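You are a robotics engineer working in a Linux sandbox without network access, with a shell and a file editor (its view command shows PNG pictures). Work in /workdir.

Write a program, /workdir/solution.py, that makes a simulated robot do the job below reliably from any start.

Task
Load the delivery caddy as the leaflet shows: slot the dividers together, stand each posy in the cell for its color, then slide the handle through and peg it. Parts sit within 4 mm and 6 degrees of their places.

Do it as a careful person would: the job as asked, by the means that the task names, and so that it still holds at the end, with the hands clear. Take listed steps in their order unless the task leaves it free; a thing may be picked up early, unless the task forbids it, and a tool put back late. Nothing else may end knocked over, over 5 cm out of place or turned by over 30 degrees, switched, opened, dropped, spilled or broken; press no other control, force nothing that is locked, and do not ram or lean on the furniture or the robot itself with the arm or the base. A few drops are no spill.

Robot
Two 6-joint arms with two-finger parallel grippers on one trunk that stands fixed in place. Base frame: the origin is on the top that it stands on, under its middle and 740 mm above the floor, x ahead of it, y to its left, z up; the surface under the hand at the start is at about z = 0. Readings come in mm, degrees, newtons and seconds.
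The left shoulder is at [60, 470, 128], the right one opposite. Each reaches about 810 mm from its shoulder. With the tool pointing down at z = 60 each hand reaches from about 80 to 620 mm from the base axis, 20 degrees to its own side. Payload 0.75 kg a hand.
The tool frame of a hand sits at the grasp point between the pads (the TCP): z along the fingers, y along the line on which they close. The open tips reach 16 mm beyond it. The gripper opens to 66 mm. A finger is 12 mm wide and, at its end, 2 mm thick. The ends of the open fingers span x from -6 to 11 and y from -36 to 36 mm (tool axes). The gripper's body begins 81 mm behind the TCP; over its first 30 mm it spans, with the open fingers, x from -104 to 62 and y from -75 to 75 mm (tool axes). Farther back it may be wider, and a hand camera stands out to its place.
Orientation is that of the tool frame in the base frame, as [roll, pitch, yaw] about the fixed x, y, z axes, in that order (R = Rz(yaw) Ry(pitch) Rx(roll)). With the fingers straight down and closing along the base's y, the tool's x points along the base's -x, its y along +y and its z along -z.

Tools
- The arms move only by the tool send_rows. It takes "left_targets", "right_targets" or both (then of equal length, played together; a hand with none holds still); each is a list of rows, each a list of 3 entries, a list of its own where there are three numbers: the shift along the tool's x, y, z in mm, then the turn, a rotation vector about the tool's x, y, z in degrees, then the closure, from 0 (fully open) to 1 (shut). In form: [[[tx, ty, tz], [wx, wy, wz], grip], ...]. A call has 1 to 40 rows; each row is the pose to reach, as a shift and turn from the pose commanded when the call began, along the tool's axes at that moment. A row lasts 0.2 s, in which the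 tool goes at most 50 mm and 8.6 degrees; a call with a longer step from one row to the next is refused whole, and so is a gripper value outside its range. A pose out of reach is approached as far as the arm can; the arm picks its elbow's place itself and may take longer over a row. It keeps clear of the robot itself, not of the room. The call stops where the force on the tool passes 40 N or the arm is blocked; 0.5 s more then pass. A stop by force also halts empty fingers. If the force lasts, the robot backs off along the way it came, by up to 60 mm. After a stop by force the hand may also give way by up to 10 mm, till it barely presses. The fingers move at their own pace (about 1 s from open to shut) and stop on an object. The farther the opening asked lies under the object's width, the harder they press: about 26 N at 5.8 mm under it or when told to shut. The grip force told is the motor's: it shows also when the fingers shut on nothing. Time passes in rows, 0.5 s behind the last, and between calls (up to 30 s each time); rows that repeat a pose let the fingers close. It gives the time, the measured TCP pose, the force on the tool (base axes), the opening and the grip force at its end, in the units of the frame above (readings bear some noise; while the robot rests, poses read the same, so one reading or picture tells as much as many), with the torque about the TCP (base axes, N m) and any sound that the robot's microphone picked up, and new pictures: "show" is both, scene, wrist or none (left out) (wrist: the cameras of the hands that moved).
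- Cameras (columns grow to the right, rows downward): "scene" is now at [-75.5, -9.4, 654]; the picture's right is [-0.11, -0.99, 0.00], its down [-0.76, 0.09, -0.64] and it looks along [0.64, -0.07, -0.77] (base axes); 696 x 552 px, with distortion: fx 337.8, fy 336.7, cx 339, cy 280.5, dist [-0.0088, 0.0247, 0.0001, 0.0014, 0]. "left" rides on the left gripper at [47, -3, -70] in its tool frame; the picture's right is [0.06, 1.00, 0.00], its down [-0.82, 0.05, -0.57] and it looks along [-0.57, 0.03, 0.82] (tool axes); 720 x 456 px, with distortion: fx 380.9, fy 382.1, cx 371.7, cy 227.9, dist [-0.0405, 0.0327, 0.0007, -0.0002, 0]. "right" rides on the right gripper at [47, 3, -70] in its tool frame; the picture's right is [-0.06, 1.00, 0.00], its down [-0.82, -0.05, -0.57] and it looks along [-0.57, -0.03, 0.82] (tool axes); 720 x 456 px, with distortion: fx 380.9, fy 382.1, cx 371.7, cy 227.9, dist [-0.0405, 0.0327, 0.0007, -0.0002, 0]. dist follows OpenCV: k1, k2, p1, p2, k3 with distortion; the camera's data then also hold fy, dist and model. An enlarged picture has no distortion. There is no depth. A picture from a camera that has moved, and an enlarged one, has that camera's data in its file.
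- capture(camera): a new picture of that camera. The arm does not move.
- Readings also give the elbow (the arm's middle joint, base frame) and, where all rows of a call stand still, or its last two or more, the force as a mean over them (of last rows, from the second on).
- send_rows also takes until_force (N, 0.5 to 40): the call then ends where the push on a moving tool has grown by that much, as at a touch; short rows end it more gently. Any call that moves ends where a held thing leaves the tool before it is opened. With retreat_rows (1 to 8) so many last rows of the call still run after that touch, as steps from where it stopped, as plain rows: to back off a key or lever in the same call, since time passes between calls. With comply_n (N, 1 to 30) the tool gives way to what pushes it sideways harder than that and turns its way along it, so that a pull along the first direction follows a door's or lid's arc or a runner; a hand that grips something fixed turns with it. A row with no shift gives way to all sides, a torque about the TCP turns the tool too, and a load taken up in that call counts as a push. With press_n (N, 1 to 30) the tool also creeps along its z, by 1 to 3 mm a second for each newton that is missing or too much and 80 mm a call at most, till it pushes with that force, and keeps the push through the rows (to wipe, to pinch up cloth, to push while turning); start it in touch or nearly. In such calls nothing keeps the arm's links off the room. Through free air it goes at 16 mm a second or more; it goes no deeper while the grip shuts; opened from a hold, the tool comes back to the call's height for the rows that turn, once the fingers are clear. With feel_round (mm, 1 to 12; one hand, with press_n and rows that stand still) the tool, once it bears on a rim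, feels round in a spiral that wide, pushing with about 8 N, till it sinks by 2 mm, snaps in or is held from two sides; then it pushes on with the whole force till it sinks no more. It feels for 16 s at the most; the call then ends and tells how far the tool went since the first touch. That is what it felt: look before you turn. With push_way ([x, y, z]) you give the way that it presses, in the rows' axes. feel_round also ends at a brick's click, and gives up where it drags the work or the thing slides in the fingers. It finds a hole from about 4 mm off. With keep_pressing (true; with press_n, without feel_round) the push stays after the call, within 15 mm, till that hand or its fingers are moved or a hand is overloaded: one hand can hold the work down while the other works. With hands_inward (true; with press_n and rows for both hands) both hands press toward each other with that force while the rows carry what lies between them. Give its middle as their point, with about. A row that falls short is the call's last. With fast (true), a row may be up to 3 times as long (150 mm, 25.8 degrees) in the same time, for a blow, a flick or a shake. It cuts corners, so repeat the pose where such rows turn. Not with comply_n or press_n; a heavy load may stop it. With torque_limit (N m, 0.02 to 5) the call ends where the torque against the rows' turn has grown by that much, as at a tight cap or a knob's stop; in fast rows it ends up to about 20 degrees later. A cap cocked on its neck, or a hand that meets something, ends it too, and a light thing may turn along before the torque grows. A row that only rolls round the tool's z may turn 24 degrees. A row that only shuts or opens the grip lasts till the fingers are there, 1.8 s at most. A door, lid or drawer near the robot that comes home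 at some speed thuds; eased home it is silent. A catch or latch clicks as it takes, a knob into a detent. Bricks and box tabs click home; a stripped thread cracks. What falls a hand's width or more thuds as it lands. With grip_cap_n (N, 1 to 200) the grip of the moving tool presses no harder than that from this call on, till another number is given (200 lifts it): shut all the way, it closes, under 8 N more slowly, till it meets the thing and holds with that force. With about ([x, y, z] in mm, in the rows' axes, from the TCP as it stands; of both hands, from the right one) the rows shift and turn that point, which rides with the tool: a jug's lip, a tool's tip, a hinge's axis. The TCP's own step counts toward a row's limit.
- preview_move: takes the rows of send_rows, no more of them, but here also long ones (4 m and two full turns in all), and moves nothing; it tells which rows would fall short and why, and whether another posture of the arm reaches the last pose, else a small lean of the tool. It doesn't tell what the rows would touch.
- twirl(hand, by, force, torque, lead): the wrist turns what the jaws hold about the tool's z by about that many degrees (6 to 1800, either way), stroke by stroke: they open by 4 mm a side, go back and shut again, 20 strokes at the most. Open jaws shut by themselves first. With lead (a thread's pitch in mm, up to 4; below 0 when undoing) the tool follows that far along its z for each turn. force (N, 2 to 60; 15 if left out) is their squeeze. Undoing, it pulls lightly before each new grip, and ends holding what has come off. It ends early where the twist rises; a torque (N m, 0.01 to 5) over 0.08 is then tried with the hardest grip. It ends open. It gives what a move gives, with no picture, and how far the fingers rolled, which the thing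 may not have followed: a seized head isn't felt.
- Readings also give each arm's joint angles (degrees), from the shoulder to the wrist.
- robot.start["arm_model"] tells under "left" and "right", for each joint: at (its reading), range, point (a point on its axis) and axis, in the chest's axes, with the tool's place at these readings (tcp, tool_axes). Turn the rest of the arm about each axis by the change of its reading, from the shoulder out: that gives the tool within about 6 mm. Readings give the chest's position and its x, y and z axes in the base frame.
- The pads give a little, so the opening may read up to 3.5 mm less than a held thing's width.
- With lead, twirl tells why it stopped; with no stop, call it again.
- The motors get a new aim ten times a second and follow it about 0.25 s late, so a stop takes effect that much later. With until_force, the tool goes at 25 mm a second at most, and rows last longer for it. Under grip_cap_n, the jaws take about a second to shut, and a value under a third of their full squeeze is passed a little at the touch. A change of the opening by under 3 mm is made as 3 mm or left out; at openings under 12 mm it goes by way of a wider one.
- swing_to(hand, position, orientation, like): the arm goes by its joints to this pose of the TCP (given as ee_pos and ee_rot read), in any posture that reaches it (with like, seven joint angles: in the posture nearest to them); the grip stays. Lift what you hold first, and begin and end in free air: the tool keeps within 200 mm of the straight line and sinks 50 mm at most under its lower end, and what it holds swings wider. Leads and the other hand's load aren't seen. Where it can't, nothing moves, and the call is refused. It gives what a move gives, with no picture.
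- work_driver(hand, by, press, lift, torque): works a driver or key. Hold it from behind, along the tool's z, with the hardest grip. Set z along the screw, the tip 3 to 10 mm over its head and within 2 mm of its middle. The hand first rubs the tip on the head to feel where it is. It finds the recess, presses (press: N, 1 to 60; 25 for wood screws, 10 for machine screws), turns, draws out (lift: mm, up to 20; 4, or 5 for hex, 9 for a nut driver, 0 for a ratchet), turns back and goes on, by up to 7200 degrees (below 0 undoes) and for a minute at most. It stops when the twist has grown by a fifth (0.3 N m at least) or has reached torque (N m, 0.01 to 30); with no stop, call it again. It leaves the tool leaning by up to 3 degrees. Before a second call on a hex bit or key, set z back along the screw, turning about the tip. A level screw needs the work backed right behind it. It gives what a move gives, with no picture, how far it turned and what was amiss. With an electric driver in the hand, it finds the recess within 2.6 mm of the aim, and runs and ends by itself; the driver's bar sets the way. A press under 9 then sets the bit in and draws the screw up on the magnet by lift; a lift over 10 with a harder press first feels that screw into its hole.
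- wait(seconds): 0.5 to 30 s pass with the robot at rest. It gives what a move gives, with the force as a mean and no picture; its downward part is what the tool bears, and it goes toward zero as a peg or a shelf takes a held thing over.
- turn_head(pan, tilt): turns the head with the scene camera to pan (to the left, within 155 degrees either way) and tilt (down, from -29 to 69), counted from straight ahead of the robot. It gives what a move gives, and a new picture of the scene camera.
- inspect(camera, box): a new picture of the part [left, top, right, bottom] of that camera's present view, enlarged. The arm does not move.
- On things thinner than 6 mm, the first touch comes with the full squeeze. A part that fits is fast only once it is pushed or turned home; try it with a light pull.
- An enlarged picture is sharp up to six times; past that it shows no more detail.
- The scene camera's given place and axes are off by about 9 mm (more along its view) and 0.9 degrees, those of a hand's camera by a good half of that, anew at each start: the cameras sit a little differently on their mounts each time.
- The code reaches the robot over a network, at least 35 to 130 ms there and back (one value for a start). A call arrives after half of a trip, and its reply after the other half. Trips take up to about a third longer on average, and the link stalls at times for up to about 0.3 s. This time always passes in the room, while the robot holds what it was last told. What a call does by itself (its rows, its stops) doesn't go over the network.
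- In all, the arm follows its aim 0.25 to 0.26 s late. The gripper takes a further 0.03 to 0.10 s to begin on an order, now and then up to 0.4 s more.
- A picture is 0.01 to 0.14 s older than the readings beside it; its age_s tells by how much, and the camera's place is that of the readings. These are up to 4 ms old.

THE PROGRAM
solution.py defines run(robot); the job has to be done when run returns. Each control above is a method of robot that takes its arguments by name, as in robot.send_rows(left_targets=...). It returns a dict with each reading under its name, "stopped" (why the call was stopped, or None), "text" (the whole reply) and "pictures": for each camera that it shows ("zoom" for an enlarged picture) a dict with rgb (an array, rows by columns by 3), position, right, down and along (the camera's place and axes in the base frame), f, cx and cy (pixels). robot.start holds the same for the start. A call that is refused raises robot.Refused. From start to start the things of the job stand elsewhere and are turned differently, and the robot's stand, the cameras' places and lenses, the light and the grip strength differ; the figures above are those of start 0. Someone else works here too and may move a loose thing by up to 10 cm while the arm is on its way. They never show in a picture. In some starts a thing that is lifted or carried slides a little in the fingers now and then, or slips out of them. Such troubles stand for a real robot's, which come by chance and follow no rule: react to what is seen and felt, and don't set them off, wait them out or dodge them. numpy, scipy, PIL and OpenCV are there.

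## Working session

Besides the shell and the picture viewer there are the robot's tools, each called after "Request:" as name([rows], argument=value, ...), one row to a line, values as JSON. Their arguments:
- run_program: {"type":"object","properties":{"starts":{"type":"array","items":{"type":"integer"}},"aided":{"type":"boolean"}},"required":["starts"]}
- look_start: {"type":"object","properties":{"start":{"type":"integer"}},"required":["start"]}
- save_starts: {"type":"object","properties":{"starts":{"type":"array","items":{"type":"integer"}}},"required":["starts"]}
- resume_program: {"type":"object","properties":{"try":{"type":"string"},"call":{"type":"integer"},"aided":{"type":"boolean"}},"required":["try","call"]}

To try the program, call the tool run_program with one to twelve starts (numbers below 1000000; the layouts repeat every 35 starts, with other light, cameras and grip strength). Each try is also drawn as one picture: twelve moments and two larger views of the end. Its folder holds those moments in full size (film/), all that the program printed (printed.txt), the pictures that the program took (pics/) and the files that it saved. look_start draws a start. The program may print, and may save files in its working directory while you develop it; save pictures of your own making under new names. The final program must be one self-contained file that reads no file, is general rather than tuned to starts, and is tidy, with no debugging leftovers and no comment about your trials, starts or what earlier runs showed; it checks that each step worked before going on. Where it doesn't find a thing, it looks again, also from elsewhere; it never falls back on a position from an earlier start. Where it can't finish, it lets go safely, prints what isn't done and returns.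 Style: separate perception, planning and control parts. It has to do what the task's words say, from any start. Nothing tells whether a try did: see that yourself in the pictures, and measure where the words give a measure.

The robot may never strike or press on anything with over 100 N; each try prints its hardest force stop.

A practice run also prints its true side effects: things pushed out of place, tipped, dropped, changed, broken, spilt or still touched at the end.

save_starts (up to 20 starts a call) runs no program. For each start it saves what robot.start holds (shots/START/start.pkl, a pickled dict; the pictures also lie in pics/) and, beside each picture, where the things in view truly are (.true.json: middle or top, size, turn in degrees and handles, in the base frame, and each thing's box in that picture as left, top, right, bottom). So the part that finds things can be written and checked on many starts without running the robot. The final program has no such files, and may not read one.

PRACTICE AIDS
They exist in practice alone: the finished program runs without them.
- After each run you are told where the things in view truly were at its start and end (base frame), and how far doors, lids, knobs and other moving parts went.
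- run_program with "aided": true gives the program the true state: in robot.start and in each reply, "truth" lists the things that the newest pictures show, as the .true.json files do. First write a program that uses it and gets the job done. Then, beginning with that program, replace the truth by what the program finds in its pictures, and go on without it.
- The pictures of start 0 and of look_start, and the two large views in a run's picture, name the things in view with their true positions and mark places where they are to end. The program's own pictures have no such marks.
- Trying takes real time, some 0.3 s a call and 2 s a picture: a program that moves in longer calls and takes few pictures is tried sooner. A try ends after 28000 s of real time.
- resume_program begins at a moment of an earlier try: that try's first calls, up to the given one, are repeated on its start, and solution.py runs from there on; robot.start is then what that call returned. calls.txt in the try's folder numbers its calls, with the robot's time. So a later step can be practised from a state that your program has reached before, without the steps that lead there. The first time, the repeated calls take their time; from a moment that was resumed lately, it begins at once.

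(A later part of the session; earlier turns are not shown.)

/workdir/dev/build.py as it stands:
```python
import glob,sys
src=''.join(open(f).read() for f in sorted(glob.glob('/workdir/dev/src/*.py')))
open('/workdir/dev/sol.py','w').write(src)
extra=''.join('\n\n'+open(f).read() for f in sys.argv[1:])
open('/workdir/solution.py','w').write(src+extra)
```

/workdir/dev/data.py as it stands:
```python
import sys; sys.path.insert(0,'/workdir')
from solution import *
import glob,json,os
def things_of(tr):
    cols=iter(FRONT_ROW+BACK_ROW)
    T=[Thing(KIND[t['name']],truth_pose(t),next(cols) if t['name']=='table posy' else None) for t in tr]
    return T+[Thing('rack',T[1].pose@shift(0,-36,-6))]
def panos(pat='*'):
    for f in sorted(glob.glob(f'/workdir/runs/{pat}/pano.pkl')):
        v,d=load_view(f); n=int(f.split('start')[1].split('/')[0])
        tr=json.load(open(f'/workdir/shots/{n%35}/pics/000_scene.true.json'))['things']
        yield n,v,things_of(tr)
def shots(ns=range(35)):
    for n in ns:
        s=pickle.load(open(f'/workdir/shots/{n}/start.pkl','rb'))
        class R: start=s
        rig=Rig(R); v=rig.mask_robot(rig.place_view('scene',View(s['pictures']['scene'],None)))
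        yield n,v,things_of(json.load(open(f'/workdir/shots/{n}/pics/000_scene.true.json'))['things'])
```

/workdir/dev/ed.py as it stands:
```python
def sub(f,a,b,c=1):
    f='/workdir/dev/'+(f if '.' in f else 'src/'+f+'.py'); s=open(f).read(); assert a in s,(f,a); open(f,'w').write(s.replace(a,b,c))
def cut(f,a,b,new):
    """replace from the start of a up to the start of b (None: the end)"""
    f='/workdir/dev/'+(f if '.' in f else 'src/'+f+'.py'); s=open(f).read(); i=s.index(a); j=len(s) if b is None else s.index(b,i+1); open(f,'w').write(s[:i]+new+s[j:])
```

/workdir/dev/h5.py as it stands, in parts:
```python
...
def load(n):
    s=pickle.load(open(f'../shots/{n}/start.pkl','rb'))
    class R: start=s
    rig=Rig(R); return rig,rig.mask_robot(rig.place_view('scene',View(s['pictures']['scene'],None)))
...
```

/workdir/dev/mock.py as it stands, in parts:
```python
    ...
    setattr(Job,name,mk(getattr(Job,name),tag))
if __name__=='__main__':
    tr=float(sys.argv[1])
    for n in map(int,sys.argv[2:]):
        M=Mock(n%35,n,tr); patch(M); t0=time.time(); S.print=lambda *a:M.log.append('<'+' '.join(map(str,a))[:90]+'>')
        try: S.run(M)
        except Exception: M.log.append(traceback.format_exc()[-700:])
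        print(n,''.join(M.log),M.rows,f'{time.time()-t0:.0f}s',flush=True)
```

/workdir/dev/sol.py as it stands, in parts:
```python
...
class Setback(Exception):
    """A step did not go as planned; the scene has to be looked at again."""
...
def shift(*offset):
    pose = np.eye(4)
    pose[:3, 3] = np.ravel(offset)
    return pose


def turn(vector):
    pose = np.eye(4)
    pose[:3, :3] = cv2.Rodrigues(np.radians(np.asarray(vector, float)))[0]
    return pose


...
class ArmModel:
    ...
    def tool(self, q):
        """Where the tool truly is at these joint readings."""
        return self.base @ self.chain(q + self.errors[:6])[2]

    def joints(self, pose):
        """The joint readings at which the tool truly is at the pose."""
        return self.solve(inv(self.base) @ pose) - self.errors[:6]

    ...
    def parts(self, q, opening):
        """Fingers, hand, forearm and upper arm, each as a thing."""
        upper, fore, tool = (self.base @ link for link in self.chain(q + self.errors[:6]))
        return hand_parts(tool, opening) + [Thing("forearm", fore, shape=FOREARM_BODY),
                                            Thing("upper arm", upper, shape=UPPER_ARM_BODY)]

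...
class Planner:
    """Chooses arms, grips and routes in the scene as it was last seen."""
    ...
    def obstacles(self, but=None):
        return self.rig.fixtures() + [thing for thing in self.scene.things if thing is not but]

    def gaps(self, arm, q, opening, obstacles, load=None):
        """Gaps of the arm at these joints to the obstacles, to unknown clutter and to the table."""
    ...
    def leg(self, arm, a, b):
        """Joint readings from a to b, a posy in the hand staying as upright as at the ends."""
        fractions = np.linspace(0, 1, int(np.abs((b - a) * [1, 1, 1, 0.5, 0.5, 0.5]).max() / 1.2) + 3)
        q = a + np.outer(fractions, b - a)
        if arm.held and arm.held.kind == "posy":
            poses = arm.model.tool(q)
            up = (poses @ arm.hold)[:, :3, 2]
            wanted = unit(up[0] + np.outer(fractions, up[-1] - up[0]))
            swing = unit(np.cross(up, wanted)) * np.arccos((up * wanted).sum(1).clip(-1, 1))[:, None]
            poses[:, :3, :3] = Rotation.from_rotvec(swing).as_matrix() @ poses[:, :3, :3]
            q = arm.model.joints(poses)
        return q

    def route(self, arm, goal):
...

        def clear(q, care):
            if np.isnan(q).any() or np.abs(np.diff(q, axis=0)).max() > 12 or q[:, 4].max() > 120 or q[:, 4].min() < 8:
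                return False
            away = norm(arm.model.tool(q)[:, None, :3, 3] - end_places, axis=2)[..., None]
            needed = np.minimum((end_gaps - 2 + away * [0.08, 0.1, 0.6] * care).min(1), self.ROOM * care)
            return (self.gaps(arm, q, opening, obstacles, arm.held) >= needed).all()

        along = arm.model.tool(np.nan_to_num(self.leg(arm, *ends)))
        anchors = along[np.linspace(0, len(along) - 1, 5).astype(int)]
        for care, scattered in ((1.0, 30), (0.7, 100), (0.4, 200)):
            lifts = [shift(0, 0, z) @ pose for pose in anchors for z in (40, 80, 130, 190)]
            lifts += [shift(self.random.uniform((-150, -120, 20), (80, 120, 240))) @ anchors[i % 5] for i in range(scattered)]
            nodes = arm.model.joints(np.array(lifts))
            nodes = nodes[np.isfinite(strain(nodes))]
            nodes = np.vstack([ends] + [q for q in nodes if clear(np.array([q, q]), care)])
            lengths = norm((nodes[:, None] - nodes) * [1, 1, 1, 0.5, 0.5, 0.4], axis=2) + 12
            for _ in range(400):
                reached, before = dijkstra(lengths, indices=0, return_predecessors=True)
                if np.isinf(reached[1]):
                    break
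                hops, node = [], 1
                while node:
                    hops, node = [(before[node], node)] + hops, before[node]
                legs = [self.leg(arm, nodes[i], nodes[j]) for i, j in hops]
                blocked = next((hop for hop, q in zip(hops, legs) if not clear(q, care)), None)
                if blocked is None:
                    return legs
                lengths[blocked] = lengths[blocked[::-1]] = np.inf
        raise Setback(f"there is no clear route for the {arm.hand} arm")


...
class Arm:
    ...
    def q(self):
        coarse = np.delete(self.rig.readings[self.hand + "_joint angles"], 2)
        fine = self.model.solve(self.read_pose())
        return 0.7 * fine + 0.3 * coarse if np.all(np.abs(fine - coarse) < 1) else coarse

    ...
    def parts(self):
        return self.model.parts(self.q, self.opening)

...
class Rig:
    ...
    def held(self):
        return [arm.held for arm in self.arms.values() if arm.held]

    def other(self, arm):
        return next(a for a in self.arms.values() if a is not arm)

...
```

```bash
cd /workdir/dev && cat /tmp/m1.txt; cat >> mock.py <<'EOF'
EOF
python3 - <<'EOF'
from ed import *
sub('mock.py',"if __name__","""_route=Planner.route
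def route(pl,arm,goal):
    try: return _route(pl,arm,goal)
    except Setback:
        ends=np.array([arm.q,goal]); ob=pl.obstacles(but=arm.held)+pl.rig.other(arm).parts(); op=max(arm.opening,66*(1-arm.closure))
        print('ROUTE',arm.held,ends.round(0),arm.model.tool(ends)[:,:3,3].round(0),pl.gaps(arm,ends,op,ob,arm.held).round(0),sep='\\n')
        leg=pl.leg(arm,*ends); print(len(leg),np.isnan(leg).any(),pl.gaps(arm,np.nan_to_num(leg),op,ob,arm.held)[::max(1,len(leg)//12)].round(0).T); raise
Planner.route=route
if __name__""")
EOF
timeout 500 python3 mock.py 0 32 18 | head -48; python3 - <<'EOF'
import pickle,numpy as np
Q=np.array([[pickle.load(open(f'/workdir/shots/{n}/start.pkl','rb'))[h+k] for h in ('left','right')] for n in range(35) for k in ['_joint angles']]); print(Q.min(0),Q.max(0))
EOF
```

```text
1 L L L L R R L L R R R R R L R <The caddy is loaded.> 1700 23s
ROUTE
None
[[ 62.  39.  21.   0. 121.  62.]
 [ -0. -37. 106.  -0. 110.  -0.]]
[[288.  37. 278.]
 [210. 470. 308.]]
[[ 25. 262. 262.]
 [ 25. 262. 292.]]
74 False [[ 25.  25.  25.  25.  25.  25.  25.  25.  25.  25.  25.  25.  25.]
 [262. 262. 262. 262. 262. 262. 262. 262. 262. 262. 262. 262. 262.]
 [262. 282. 300. 314. 326. 334. 339. 341. 339. 333. 324. 311. 295.]]
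ROUTE
None
[[ 62.  39.  21.   0. 121.  62.]
 [ -0. -37. 106.  -0. 110.  -0.]]
[[288.  37. 278.]
 [210. 470. 308.]]
[[ 25. 262. 262.]
 [ 25. 262. 292.]]
74 False [[ 25.  25.  25.  25.  25.  25.  25.  25.  25.  25.  25.  25.  25.]
 [262. 262. 262. 262. 262. 262. 262. 262. 262. 262. 262. 262. 262.]
 [262. 282. 300. 314. 326. 334. 339. 341. 339. 333. 324. 311. 295.]]
32 <Giving up: there is no clear route for the left arm.><Not done: the long divider, the right short divider, the middle short divider, the left sh> 10 0s
ROUTE
white posy
[[  9.  38.  70.  59.  54. -87.]
 [ 74.  36.  67. -57.  69.  91.]]
[[ 633. -235.  125.]
 [ 365.   29.  157.]]
[[ 25.  42.  42.]
 [ 10. 101.  74.]]
77 False [[ 25.  22. -15. -13. -26.  -4.  15.  -9. -18. -22. -18. -21.  -1.]
 [ 42.  27.  -3. -26. -41. -35. -17.  -0.  17.  36.  47.  62.  84.]
 [ 42.  24.   9.  -4. -14. -20. -22. -20. -14.  -2.  13.  33.  56.]]
ROUTE
white posy
[[  9.  38.  70.  59.  54. -87.]
 [ 74.  36.  67. -57.  69.  91.]]
[[ 633. -235.  125.]
 [ 365.   29.  157.]]
[[ 25.  42.  42.]
 [ 10. 101.  74.]]
77 False [[ 25.  22. -15. -13. -26.  -4.  15.  -9. -18. -22. -18. -21.  -1.]
 [ 42.  27.  -3. -26. -41. -35. -17.  -0.  17.  36.  47.  62.  84.]
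 [ 42.  24.   9.  -4. -14. -20. -22. -20. -14.  -2.  13.  33.  56.]]
18 L L L L R R L R <Setback: there is no clear route for the right arm.> <Setback: there is no clear route for the right arm.> R R R R L_L L R <The caddy is loaded.> 1883 47s
[[ 35.6 -13.3   0.   20.8  -0.1  91.7  35.5]
 [  0.1  -4.    0.   13.9  -0.1  92.9  -0.2]] [[6.290e+01 3.860e+01 0.000e+00 9.460e+01 1.000e-01 1.213e+02 6.270e+01]
 [6.370e+01 4.700e+01 0.000e+00 8.660e+01 1.000e-01 1.199e+02 6.370e+01]]
```

```bash
cd /workdir/dev && python3 - <<'EOF'
from ed import *
sub('g_plan','q[:, 4].max() > 120 or q[:, 4].min() < 8:','not 8 < q[:, 4].min() <= q[:, 4].max() < steepest:')
sub('g_plan','''
        def clear(q, care):''','''        steepest = max(120, ends[:, 4].max() + 1)

        def clear(q, care):''')
cut('g_plan','''        anchors = along[''','''            nodes = arm.model.joints(np.array(lifts))''','''        anchors = along[np.linspace(0, len(along) - 1, 5).astype(int)]
        anchors[:, :3, 3] = 0
        anchors = list(zip(np.linspace(*end_places, 5), anchors))
        sway = (0, 0, 30) if arm.held and arm.held.kind == "posy" else (18, 18, 25)
        for care, scattered in ((1.0, 8), (0.7, 20), (0.4, 40)):
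            lifts = [shift(place + z * Z) @ pose for place, pose in anchors for z in (40, 80, 130, 190)]
            lifts += [shift(place) @ pose @ shift(-70 * Z) for place, pose in anchors]
            lifts += [shift(place + self.random.uniform((-150, -120, 20), (80, 120, 240))) @ turn(self.random.normal(0, sway)) @ pose
                      for place, pose in anchors * scattered]
''')
EOF
cat /tmp/m1.txt; python3 build.py dbg.py; (timeout 200 python3 mock.py 0 32 18 > /tmp/m1.txt &) ; timeout 200 python3 -m cProfile -s cumtime mock.py 0 3 | head -28 | cut -c1-150; cat /tmp/m1.txt
```

```text
1 L L L L R R L L R R R R R L R <The caddy is loaded.> 1700 23s
3 L L L L R R R R R L <Setback: there is no clear route for the left arm.> <Setback: there is no clear route for the left arm.> R R <Setback: there is no clear route for the right arm.> <Setback: there is no clear route for the right arm.> L_L_L L R <The caddy is loaded.> 2109 66s
ROUTE
purple posy
[[  25.   26.   98.   67.   79. -122.]
 [  83.   39.   67.  -67.   77.  102.]]
[[ 369. -127.  124.]
 [ 307.   49.  156.]]
[[ 25.  50.  42.]
 [ 10. 130.  74.]]
96 False [[ 25.  25.  25.  25.  25.  25.  23.  10. -10. -36. -33. -17.]
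 [ 50.  31.  17.  17.  40.  48.  60. 109. 128. 124. 118. 121.]
 [ 42.  15.  -9. -28. -43. -51. -53. -47. -34. -15.  11.  42.]]
ROUTE
purple posy
[[  25.   26.   98.   67.   79. -122.]
 [  83.   39.   67.  -67.   77.  102.]]
[[ 369. -127.  124.]
 [ 307.   49.  156.]]
[[ 25.  50.  42.]
 [ 10. 130.  74.]]
96 False [[ 25.  25.  25.  25.  25.  25.  23.  10. -10. -36. -33. -17.]
 [ 50.  31.  17.  17.  40.  48.  60. 109. 128. 124. 118. 121.]
 [ 42.  15.  -9. -28. -43. -51. -53. -47. -34. -15.  11.  42.]]
3 L L L L R R R R R L R R <Setback: there is no clear route for the right arm.> <Setback: there is no clear route for the right arm.> L_L_L L R <The c
         40204147 function calls (40183449 primitive calls) in 68.613 seconds

   Ordered by: cumulative time

   ncalls  tottime  percall  cumtime  percall filename:lineno(function)
ROUTE
bar
[[ 99.   3. 124. -18.  58. -70.]
 [ -2.  -7. 112.  15.  77.  80.]]
[[ 62. 160.  54.]
 [367. 429. 162.]]
[[  8. -34.  -4.]
 [-17.  97. 104.]]
87 False [[  8. -26.  -1.  -5. -10. -52. -73. -37.  13.  25.  25.  25. -24.]
 [-34. -28. -29. -27. -23. -20. -17. -15. -11. -24. -30. -22.  67.]
 [ -4. -10. -17. -24. -29. -30. -26. -16.  -2.  18.  42.  69.  96.]]
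ROUTE
bar
[[ 99.   3. 124. -18.  58. -70.]
 [ -2.  -7. 112.  15.  77.  80.]]
[[ 62. 160.  54.]
 [367. 429. 162.]]
[[  8. -34.  -4.]
 [-17.  97. 104.]]
87 False [[  8. -26.  -1.  -5. -10. -52. -73. -37.  13.  25.  25.  25. -24.]
 [-34. -28. -29. -27. -23. -20. -17. -15. -11. -24. -30. -22.  67.]
 [ -4. -10. -17. -24. -29. -30. -26. -16.  -2.  18.  42.  69.  96.]]
32 L Lh L L R R R R R R R R L <Setback: there is no clear route for the left arm.> <Setback: there is no clear route for the left arm.> L L_R <The caddy is loaded.> 1995 61s
```

```bash
cd /workdir/dev && python3 - <<'EOF'
from ed import *
sub('g_plan','"""Joint readings from a to b, a posy in the hand staying as upright as at the ends."""','"""Joint readings from a to b, a thing in the hand staying as high and as upright as at the ends."""')
sub('g_plan','''        if arm.held and arm.held.kind == "posy":
            poses = arm.model.tool(q)
''','''        if arm.held and arm.held.kind != "peg":
            poses = arm.model.tool(q)
            poses[:, 2, 3] = np.linspace(poses[0, 2, 3], poses[-1, 2, 3], len(q))
''')
cut('g_plan','''            for _ in range(400):''','''        raise Setback(f"there is no clear''','''            legs = {}
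            for _ in range(600):
                reached, before = dijkstra(lengths, indices=0, return_predecessors=True)
                if np.isinf(reached[1]):
                    break
                hops, node = [], 1
                while node:
                    hops, node = [(before[node], node)] + hops, before[node]
                for i, j in [hop for hop in hops if hop not in legs]:
                    legs[i, j] = self.leg(arm, nodes[i], nodes[j])
                    if not clear(legs[i, j], care):
                        lengths[i, j] = lengths[j, i] = np.inf
                        break
                else:
                    return [legs[hop] for hop in hops]
''')
cut('g_plan','''            away = norm(arm''','''        along = arm''','''            away = norm(arm.model.tool(q)[:, None, :3, 3] - end_places, axis=2)[..., None]
            needed = np.minimum((end_gaps - 2 + away * [0.08, 0.1, 0.6] * care).min(1), self.ROOM * care)
            return all((self.gaps(arm, q[::n], opening, obstacles, arm.held) >= needed[::n]).all() for n in (7, 1))

''')
sub('mock.py',"    try: return _route(pl,arm,goal)\n","    t0=time.time()\n    try:\n        r=_route(pl,arm,goal)\n        if time.time()-t0>2: pl.rig.robot.log.append(f'({time.time()-t0:.0f}s)')\n        return r\n")
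EOF
python3 build.py dbg.py; (timeout 560 python3 mock.py 0 32 18 0 2 4 5 6 7 8 9 10 11 12 13 14 15 16 > /tmp/m1.txt &) ; timeout 560 python3 mock.py 0 3 17 19 20 21 22 23 24 25 26 27 28 29 30 31 33 34 > /tmp/m2.txt; sleep 15; grep -h "^[0-9]* [L<(]" /tmp/m1.txt /tmp/m2.txt | sed 's/<The caddy is loaded.>/OK/' | cut -c1-200; grep -h -A10 ROUTE /tmp/m1.txt /tmp/m2.txt | head -34
```

```text
32 L Lh L L R R R R R R R R (2s)L <Setback: there is no clear route for the left arm.> <Setback: there is no clear route for the left arm.> L L_R OK 2002 45s
18 L L L L R R L R R R R R (2s)L_L L R OK 1862 26s
0 L L L L R R R L R R R R R L L_R OK 1869 28s
2 L L L L L L L L R R L <Setback: there is no clear route for the left arm.> R_L L_L L L_R OK 2126 47s
4 L L L L R R R R R R R R L L L_R OK 1733 28s
5 L L<Setback: the fingers missed the short divider.>L<Setback: the fingers missed the short divider.>L<Setback: the fingers missed the short divider.>L<Setback: the fingers missed the short divider.>
6 L L L L R R L R R R R R R_L <Setback: there is no clear route for the left arm.> <Setback: there is no clear route for the left arm.> L R OK 1855 46s
7 L L L L R L L R R R R R L L L_R OK 1825 26s
8 L L L L R R R R R R R R L_L L L_R OK 1802 35s
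9 L L L L R R L R R R L R (3s)L_R L L_R OK 2001 36s
10 L L L L R R L R R R R R R L L_R OK 1840 26s
11 L L L L L L L L R R L R R L L_R OK 1961 28s
12 L L L L R L R R R R R R_L <Setback: there is no clear route for the left arm.> <Setback: there is no clear route for the left arm.> L L L_R OK 2049 36s
13 L L L L R R R R R L L L R L L_R OK 1845 25s
14 L L L L L R L R L R L <Setback: there is no clear route for the left arm.> <Setback: there is no clear route for the left arm.> R (3s)L L L_R OK 2034 33s
3 L L L L R R R R R L R R (3s)L_L_L L R OK 2004 42s
17 L L L L R R R R R R R R (4s)L L L_R OK 1777 29s
19 L L L L L R L R R R L R L L L_R OK 1903 30s
20 L L L L L R L L R R R R L L R_R OK 1788 28s
21 L L L L R R R L R R L R (3s)L L L_R OK 1816 27s
22 L L L L R R R R L R L R (3s)L_R L L_R OK 2000 37s
23 L L L L L L L R R R L R (3s)R L R OK 1764 20s
24 L L L L R R L R R R R R (2s)L L R OK 1770 28s
25 L L L L R R R R R R R R (3s)L L R OK 1748 18s
26 L L L L R R R R R L R R L L L_R OK 1761 25s
27 L L L L R L R R R R R R (3s)L_L L R OK 1742 29s
28 L L L L R R R R R L R R R L R OK 1820 20s
29 L L L L L R R_L R R R R R R L R OK 1840 21s
30 L L L L R R L R R R R R R L L_R OK 1859 27s
31 L L L L R R R R R R L R (2s)R L L_R OK 1888 26s
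33 L L L L L L L L R L L R L L L_R OK 1995 29s
34 L L L L R R R R R L L R (2s)R L L_R OK 1873 27s
ROUTE
bar
[[ 99.   3. 124. -18.  58. -70.]
 [ -2.  -7. 112.  15.  77.  80.]]
[[ 62. 160.  54.]
 [367. 429. 162.]]
[[  8. -34.  -4.]
 [-17.  97. 104.]]
87 False [[  8. -11.  17.  24.  25. -50. -96. -30.  25.  25.  25.  25. -24.]
 [-34. -26. -26. -23. -20. -16. -12.  -3.  -2. -10.  -9.  -2.  68.]
 [ -4.   5.  14.  23.  31.  40.  49.  58.  66.  75.  84.  93. 102.]]
ROUTE
bar
[[ 99.   3. 124. -18.  58. -70.]
 [ -2.  -7. 112.  15.  77.  80.]]
[[ 62. 160.  54.]
 [367. 429. 162.]]
[[  8. -34.  -4.]
 [-17.  97. 104.]]
87 False [[  8. -11.  17.  24.  25. -50. -96. -30.  25.  25.  25.  25. -24.]
 [-34. -26. -26. -23. -20. -16. -12.  -3.  -2. -10.  -9.  -2.  68.]
 [ -4.   5.  14.  23.  31.  40.  49.  58.  66.  75.  84.  93. 102.]]
--
ROUTE
yellow posy
[[ 71.  42.  56.  43.  61. -71.]
 [ 67.   2. 113. -43.  31.  61.]]
[[ 146. -156.  126.]
 [ 306.   68.  157.]]
[[ -3.  35.  42.]
 [ -1. 152.  73.]]
57 False [[ -3. -11.  -1.  12.  25.  25.  23.  22.  19.   4. -11. -10. -15. -10.  -1.]
 [ 35.  29.  29.  37.  50.  69.  88. 108. 126. 130. 135. 142. 152. 153. 152.]
 [ 42.  44.  46.  49.  51.  53.  55.  58.  60.  62.  64.  67.  69.  71.  73.]]
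```

```bash
cd /workdir/dev && wc -l src/*.py *.py && cat src/a_geometry.py src/b_kit.py
```

```text
   203 src/a_geometry.py
   127 src/b_kit.py
   135 src/c_robot.py
   214 src/d_vision.py
    47 src/e_calib.py
    65 src/f_detect.py
   109 src/f_find.py
   155 src/f_scene.py
   336 src/g_plan.py
   231 src/h_control.py
   286 src/i_job.py
     5 build.py
    20 c1.py
    18 data.py
    28 dbg.py
    29 e1.py
    22 e2.py
    30 e3.py
     8 e4.py
     5 ed.py
    29 f1.py
    27 f2.py
    26 f3.py
    13 f4.py
     7 f5.py
    28 g1.py
    15 g2.py
    22 h1.py
    15 h2.py
    18 h3.py
    14 h4.py
    25 h5.py
    23 h6.py
     9 h7.py
    35 kin.py
    85 mock.py
    13 mont.py
     5 p0.py
    19 p1.py
     5 p2.py
    17 p3.py
    16 p4.py
  1908 sol.py
    11 summ.py
    23 t1.py
    10 t2.py
    12 t3.py
    77 trace.py
   103 vis.py
    23 x2.py
    40 xlib.py
  4746 total
"""Loads the delivery caddy: dividers, posies, handle bar and pegs, in the leaflet's order.

Lengths are in mm and angles in degrees. Poses are 4x4 matrices in the world frame, which is the
base frame as the scene camera sees it, levelled so that the table is at z = 0.
"""
import itertools
from collections import namedtuple
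from contextlib import suppress

import cv2
import numpy as np
from numpy.linalg import inv, norm
from scipy.ndimage import distance_transform_edt, map_coordinates
from scipy.optimize import least_squares
from scipy.sparse.csgraph import dijkstra
from scipy.spatial import ConvexHull
from scipy.spatial.transform import Rotation

# ======================================================================================
# Geometry
# ======================================================================================
X, Y, Z = np.eye(3)
HANDS = ("left", "right")


class Setback(Exception):
    """A step did not go as planned; the scene has to be looked at again."""


def unit(v):
    v = np.asarray(v, float)
    return v / (norm(v, axis=-1, keepdims=True) + 1e-12)


def shift(*offset):
    pose = np.eye(4)
    pose[:3, 3] = np.ravel(offset)
    return pose


def turn(vector):
    pose = np.eye(4)
    pose[:3, :3] = cv2.Rodrigues(np.radians(np.asarray(vector, float)))[0]
    return pose


def turn_of(pose):
    return Rotation.from_matrix(pose[..., :3, :3]).as_rotvec(degrees=True)


def twist(six):
    """The pose for a shift (first three numbers) and a rotation vector (last three)."""
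    return shift(six[:3]) @ turn(six[3:])


def twist_of(pose):
    return np.concatenate([pose[..., :3, 3], turn_of(pose)], axis=-1)


def apply(pose, points):
    """The points moved by a pose, or by each of many poses."""
    offset = pose[:3, 3] if pose.ndim == 2 else pose[..., None, :3, 3]
    return np.asarray(points, float) @ np.swapaxes(pose[..., :3, :3], -1, -2) + offset


def flat_pose(x, y, yaw=0.0, z=0.0):
    return shift(x, y, z) @ turn(Z * yaw)


def heading(v):
    return np.degrees(np.arctan2(v[1], v[0]))


def angle_between(a, b):
    return np.degrees(np.arccos(np.clip(unit(a) @ unit(b), -1, 1)))


def between(a, b, fractions):
    """Poses on the straight way from pose a to pose b."""
    way, spin = b[:3, 3] - a[:3, 3], turn_of(inv(a) @ b)
    return np.array([shift(way * f) @ a @ turn(spin * f) for f in fractions])


def prism(polygon, axis, low, high):
    """Corners of a polygon that is drawn out along an axis."""
    return np.vstack([np.insert(np.array(polygon, float), axis, v, 1) for v in (low, high)])


def cuboid(x0, x1, y0, y1, z0, z1):
    return prism([(x0, y0), (x1, y0), (x1, y1), (x0, y1)], 2, z0, z1)


def prism_edges(corners):
    n = len(corners) // 2
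    rims = [(corners[k + i], corners[k + (i + 1) % n]) for k in (0, n) for i in range(n)]
    return rims + [(corners[i], corners[i + n]) for i in range(n)]


def mirrored(half):
    """A polygon from its half with positive first coordinates."""
    return list(half) + [(-a, b) for a, b in reversed(half)]


def circle(radius, z, n=24):
    a = np.arange(n) * 2 * np.pi / n
    return np.c_[radius * np.cos(a), radius * np.sin(a), np.full(n, float(z))]


def ring_edges(points):
    return list(zip(points, np.roll(points, 1, axis=0)))


class Shape:
    """A rigid model: edges for the cameras, convex pieces that hide what is behind them, and
    blocks (while it stands) and balls (x, y, z, radius; while it moves) for keeping clear."""

    def __init__(self, edges, pieces, blocks=(), balls=(), spacing=3.0):
        self.edges = np.array(edges, float)
        points, tangents = [np.zeros((0, 3))], [np.zeros((0, 3))]
        for a, b in self.edges:
            n = max(1, int(norm(b - a) / spacing))
            points.append(a + np.outer((np.arange(n) + 0.5) / n, b - a))
            tangents.append(np.tile(unit(b - a), (n, 1)))
        self.points, self.tangents = np.vstack(points), np.vstack(tangents)
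        self.pieces = pieces
        self.corners = np.vstack(pieces)
        self.planes = [np.unique(ConvexHull(p).equations.round(4), axis=0) for p in pieces]
        self.blocks, self.balls = np.array(blocks, float), np.array(balls, float)
        reach = self.blocks[:, 3:6] + self.blocks[:, 6:7] * [1, 1, 0] + self.blocks[:, 7:]
        self.low, self.high = (self.blocks[:, :3] - reach).min(0), (self.blocks[:, :3] + reach).max(0)

    def distance(self, points):
        """How far points of its own frame are from the shape; negative inside."""
        def join(a, b):
            return np.hypot(np.maximum(a, 0), np.maximum(b, 0)) + np.minimum(np.maximum(a, b), 0)
        x, y, z = np.moveaxis(np.abs(points[:, None] - self.blocks[:, :3]) - self.blocks[:, 3:6], -1, 0)
        return (join(join(x, y) - self.blocks[:, 6], z) - self.blocks[:, 7]).min(1)

    def edges_from(self, eye):
        return self.points, self.tangents

    def hides(self, points, eye, grown=-0.15):
        """Which points are hidden from the eye; all in the shape's own frame."""
        hidden = np.zeros(len(points), bool)
        for planes in self.planes:
            height = points @ planes[:, :3].T + planes[:, 3] - grown
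            slope = (eye - points) @ planes[:, :3].T
            slope[np.abs(slope) < 1e-9] = 1e-9
            crossing = -height / slope
            enters = np.where(slope < 0, crossing, 0).max(1).clip(0, None)
            leaves = np.where(slope > 0, crossing, 1).min(1).clip(None, 1)
            hidden |= enters < leaves
        return hidden


class TurnedShape(Shape):
    """A shape that is round about its z axis. Flanks are pairs of (radius, z)."""

    def __init__(self, rims, flanks, profiles, blocks, balls, spacing):
        edges = [e for r, z in rims for e in ring_edges(circle(r, z, max(12, int(6.3 * r / spacing))))]
        pieces = [np.vstack([circle(r, z, 16) for r, z in profile]) for profile in profiles]
        super().__init__(edges, pieces, blocks, balls, spacing)
        self.flanks, self.spacing = flanks, spacing

    def edges_from(self, eye):
        points, tangents = [self.points], [self.tangents]
        for (r0, z0), (r1, z1) in self.flanks:
            cosine = (r0 + (r1 - r0) / (z1 - z0) * (eye[2] - z0)) / (norm(eye[:2]) + 1e-9)
            if abs(cosine) >= 1:
                continue
            for a in np.arctan2(eye[1], eye[0]) + np.array([1, -1]) * np.arccos(cosine):
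                out = np.array([np.cos(a), np.sin(a), 0])
                start, way = r0 * out + z0 * Z, (r1 - r0) * out + (z1 - z0) * Z
                n = max(1, int(norm(way) / self.spacing))
                points.append(start + np.outer((np.arange(n) + 0.5) / n, way))
                tangents.append(np.tile(unit(way), (n, 1)))
        return np.vstack(points), np.vstack(tangents)


def block(*limits):
    """Middle, half sizes, and by how much it is rounded out sideways and all round."""
    low, high = np.array(limits[::2], float), np.array(limits[1::2], float)
    return np.r_[(low + high) / 2, np.abs(high - low) / 2, 0, 0]


def drum(radius, z0, z1):
    return np.r_[block(0, 0, 0, 0, z0, z1)[:6], radius, 0]


def globe(radius, z):
    return np.r_[block(0, 0, 0, 0, z, z)[:7], radius]


def fill(limits, radius, spacing):
    """Balls in a cuboid, the outer ones touching its faces."""
    spans = [sorted(limits[i:i + 2]) for i in (0, 2, 4)]
    ticks = [np.linspace(a + radius, b - radius, int(np.ceil((b - a - 2 * radius) / spacing)) + 1)
             if b - a > 2 * radius else [(a + b) / 2] for a, b in spans]
    return [(*centre, radius) for centre in itertools.product(*ticks)]


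def boxy_shape(boxes, balls=()):
    return Shape([], [cuboid(*b) for b in boxes], [block(*b) for b in boxes], balls)


# ======================================================================================
# The kit. The caddy's frame has x along it to the robot's right and y across it, away.
# ======================================================================================
FLOOR = 10.0                    # top of the caddy's floor
RIM = 57.0                      # top of its long walls
POST_INNER, POST_OUTER, POST_TOP = 126.0, 136.0, 174.0
PITCH = 63.0                    # from one short divider to the next
ROW = 31.5                      # from the long divider to the middle of a cell
HANDLE_HEIGHT = 152.0
DIVIDER_HEIGHT = 44.0
BAR_HALF, PEG_HOLE = 168.0, 146.0
SHANK = 26.0
POSY_HEIGHT = 124.0


def caddy_shape():
    edges, pieces, blocks = [], [cuboid(-136, 136, -70, 70, 0, FLOOR)], [block(-136, 136, -70, 70, 0, FLOOR)]
    outline = [(70, 2), (70, RIM), (20, 77), (20, 168), (14, POST_TOP)]
    eye = 9.75
    low, high = HANDLE_HEIGHT - eye, HANDLE_HEIGHT + eye
    for s in (1, -1):
        a, b = s * POST_INNER, s * POST_OUTER
        edges += prism_edges(prism(mirrored(outline), 0, a, b)) + prism_edges(cuboid(a, b, -eye, eye, low, high))
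        pieces += [prism(mirrored(outline[:3]), 0, a, b), prism(mirrored([(20, high)] + outline[3:]), 0, a, b),
                   cuboid(a, b, -20, 20, 50, low), cuboid(a, b, eye, 20, 50, 168), cuboid(a, b, -eye, -20, 50, 168),
                   cuboid(-136, 136, s * 62, s * 70, 0, RIM - 0.5)]
        edges += [((-126, s * y, z), (126, s * y, z)) for y, z in ((70, 2), (70, RIM - 0.5), (62, RIM - 0.5), (62, FLOOR))]
        edges += [((a, -62, FLOOR), (a, 62, FLOOR))] + [((a, y, FLOOR), (a, y, RIM)) for y in (62, -62)]
        blocks += [block(a, b, -20, 20, 0, POST_TOP), block(a, b, -70, 70, 0, 66), block(a, b, -45, 45, 0, 77),
                   block(-136, 136, s * 62, s * 70, 0, RIM)]
    return Shape(edges, pieces, blocks)


def divider_shape(half, notches, up):
    """Its frame is in the middle of the lower edge, x along it. Notches open upward or downward."""
    notched = [(x + dx, z) for x in notches
               for dx, z in ((-4.6, 44), (-2.6, 40), (-2.6, 22), (2.6, 22), (2.6, 40), (4.6, 44))]
    outline = [(x, z if up else 44 - z) for x, z in [(half, 0), (-half, 0), (-half, 44)] + notched + [(half, 44)]]
    cuts = [-half - 2.6] + list(notches) + [half + 2.6]
    pieces = [cuboid(a + 2.6, b - 2.6, -2, 2, 0, 44) for a, b in zip(cuts, cuts[1:])]
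    pieces.append(cuboid(-half, half, -2, 2, 0 if up else 44, 22))
    balls = [(x, 0, z, 2) for x in np.linspace(2 - half, half - 2, int(half / 6)) for z in (2, 22, 42)]
    return Shape(prism_edges(prism(outline, 1, -2, 2)), pieces, [block(-half, half, -2, 2, 0, 44)], balls, 2.0)


def bar_shape():
    """Its frame is in its middle, x along it, z along the peg holes."""
    body, tips = (prism(mirrored([(r, -r), (r, r)]), 0, -x, x) for r, x in ((9, BAR_HALF - 9), (6, BAR_HALF)))
    edges = prism_edges(body)[8:] + prism_edges(tips)[:8] + list(zip(body, tips))
    for x, z in itertools.product((PEG_HOLE, -PEG_HOLE), (9, -9)):
        edges += ring_edges(circle(5.3, z) + x * X)
    balls = [(x, y, z, 3) for x in np.linspace(-165, 165, 25) for y in (6, -6) for z in (6, -6)]
    return Shape(edges, [np.vstack([body, tips])], [block(-BAR_HALF, BAR_HALF, -9, 9, -9, 9)], balls)


def peg_shape():
    """Its frame is under the head; the shank points along -z."""
    head, shank = [(8, 0), (8, 20)], [(2, -SHANK), (4, 6 - SHANK), (4, 0)]
    return TurnedShape(head + shank[:1], [head, shank[:2], shank[1:]], [head, shank],
                       [drum(8, 0, 20), drum(4, -SHANK, 0)],
                       [(0, 0, 12, 8), (0, 0, 8, 8), (0, 0, -6, 4), (0, 0, -14, 4), (0, 0, -22, 4)], 1.0)


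def posy_shape():
    """Its frame is under the vase."""
    body, neck = [(24, 0), (26, 2), (26, 43), (14, 60)], [(14, 60), (14, 76)]
    lip, rose = [(16, 77), (16, 80)], [(14, 80), (21, 100), (22, 114), (15, POSY_HEIGHT)]
    balls = [(0, 0, 27, 26), (0, 0, 66, 16), (0, 0, 103, 21)] + [(*p, 8) for z in (8, 37) for p in circle(18, z, 10)]
    return TurnedShape([(25.6, 1.2), (25.8, 43), (16, 79)], [body[1:3], body[2:], neck], [body, neck, lip, rose],
                       [drum(26, 0, 46), drum(19, 0, 54), drum(16, 0, 88), globe(21, 104)], balls, 2.0)


def rack_shape():
    """Its frame is on the table under its middle, x along the grooves."""
    rails = [(38.6, 49.5), (2.6, 33.4), (-33.4, -2.6), (-49.5, -38.6)]
    boxes = [(-135, 135, a, b, 6, 16) for a, b in rails] + [(-135, 135, -49.5, 49.5, 0, 6)]
    pieces = [cuboid(*box) for box in boxes]
    return Shape([e for p in pieces for e in prism_edges(p)], pieces, [block(*box) for box in boxes], spacing=5.0)


def peg_block_shape():
    body = cuboid(-45, 45, -17, 17, 0, 34)
    holes = [edge for x in (24, -24) for edge in ring_edges(circle(5, 34, 12) + x * X)]
    return Shape(prism_edges(body) + holes, [body], [block(-45, 45, -17, 17, 0, 34)])


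SHAPES = {"caddy": caddy_shape(), "long divider": divider_shape(125.5, (-PITCH, 0, PITCH), True),
          "short divider": divider_shape(61.5, (0,), False), "bar": bar_shape(), "peg": peg_shape(),
          "posy": posy_shape(), "rack": rack_shape(), "peg block": peg_block_shape()}
PACKING = [("long divider", shift(0, 36, 6))] + [("short divider", shift(x, y, 6)) for x, y in ((-75, 0), (75, 0), (0, -36))]

BACK_ROW = ("yellow", "pink", "white", "purple")        # from left to right, as on the leaflet
FRONT_ROW = ("pink", "white", "purple", "yellow")

Step = namedtuple("Step", "name kind colour seat")
HANDLE = Step("the handle", "bar", None, shift(0, 0, HANDLE_HEIGHT))
STEPS = (
    [Step("the long divider", "long divider", None, shift(0, 0, FLOOR))]
    + [Step(f"the {name} short divider", "short divider", None, flat_pose(x, 0, 90, FLOOR))
       for name, x in (("right", PITCH), ("middle", 0), ("left", -PITCH))]
    + [Step(f"the {colours[i]} posy of the {name} row", "posy", colours[i], shift((i - 1.5) * PITCH, y, FLOOR))
       for name, colours, y in (("back", BACK_ROW, ROW), ("front", FRONT_ROW, -ROW)) for i in (0, 1, 3, 2)]
    + [HANDLE]
    + [Step(f"the {name} peg", "peg", None, shift(x, 0, HANDLE_HEIGHT + 8.3))
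       for name, x in (("left", -PEG_HOLE), ("right", PEG_HOLE))])


class Thing:
    """Something on the table or in a hand, with the pose in which it was last seen, if any."""

    def __init__(self, kind, pose=None, colour=None, shape=None, carrier=None, seat=None):
        self.kind, self.pose, self.colour = kind, pose, colour
        self.shape = shape or SHAPES[kind]
        self.carrier, self.seat = carrier, seat     # the rack or caddy that it sits in, and its pose there

    @property
    def position(self):
        return self.pose[:3, 3]

    @property
    def corners(self):
        return apply(self.pose, self.shape.corners)

    def __str__(self):
        return f"{self.colour} {self.kind}" if self.colour else self.kind
```

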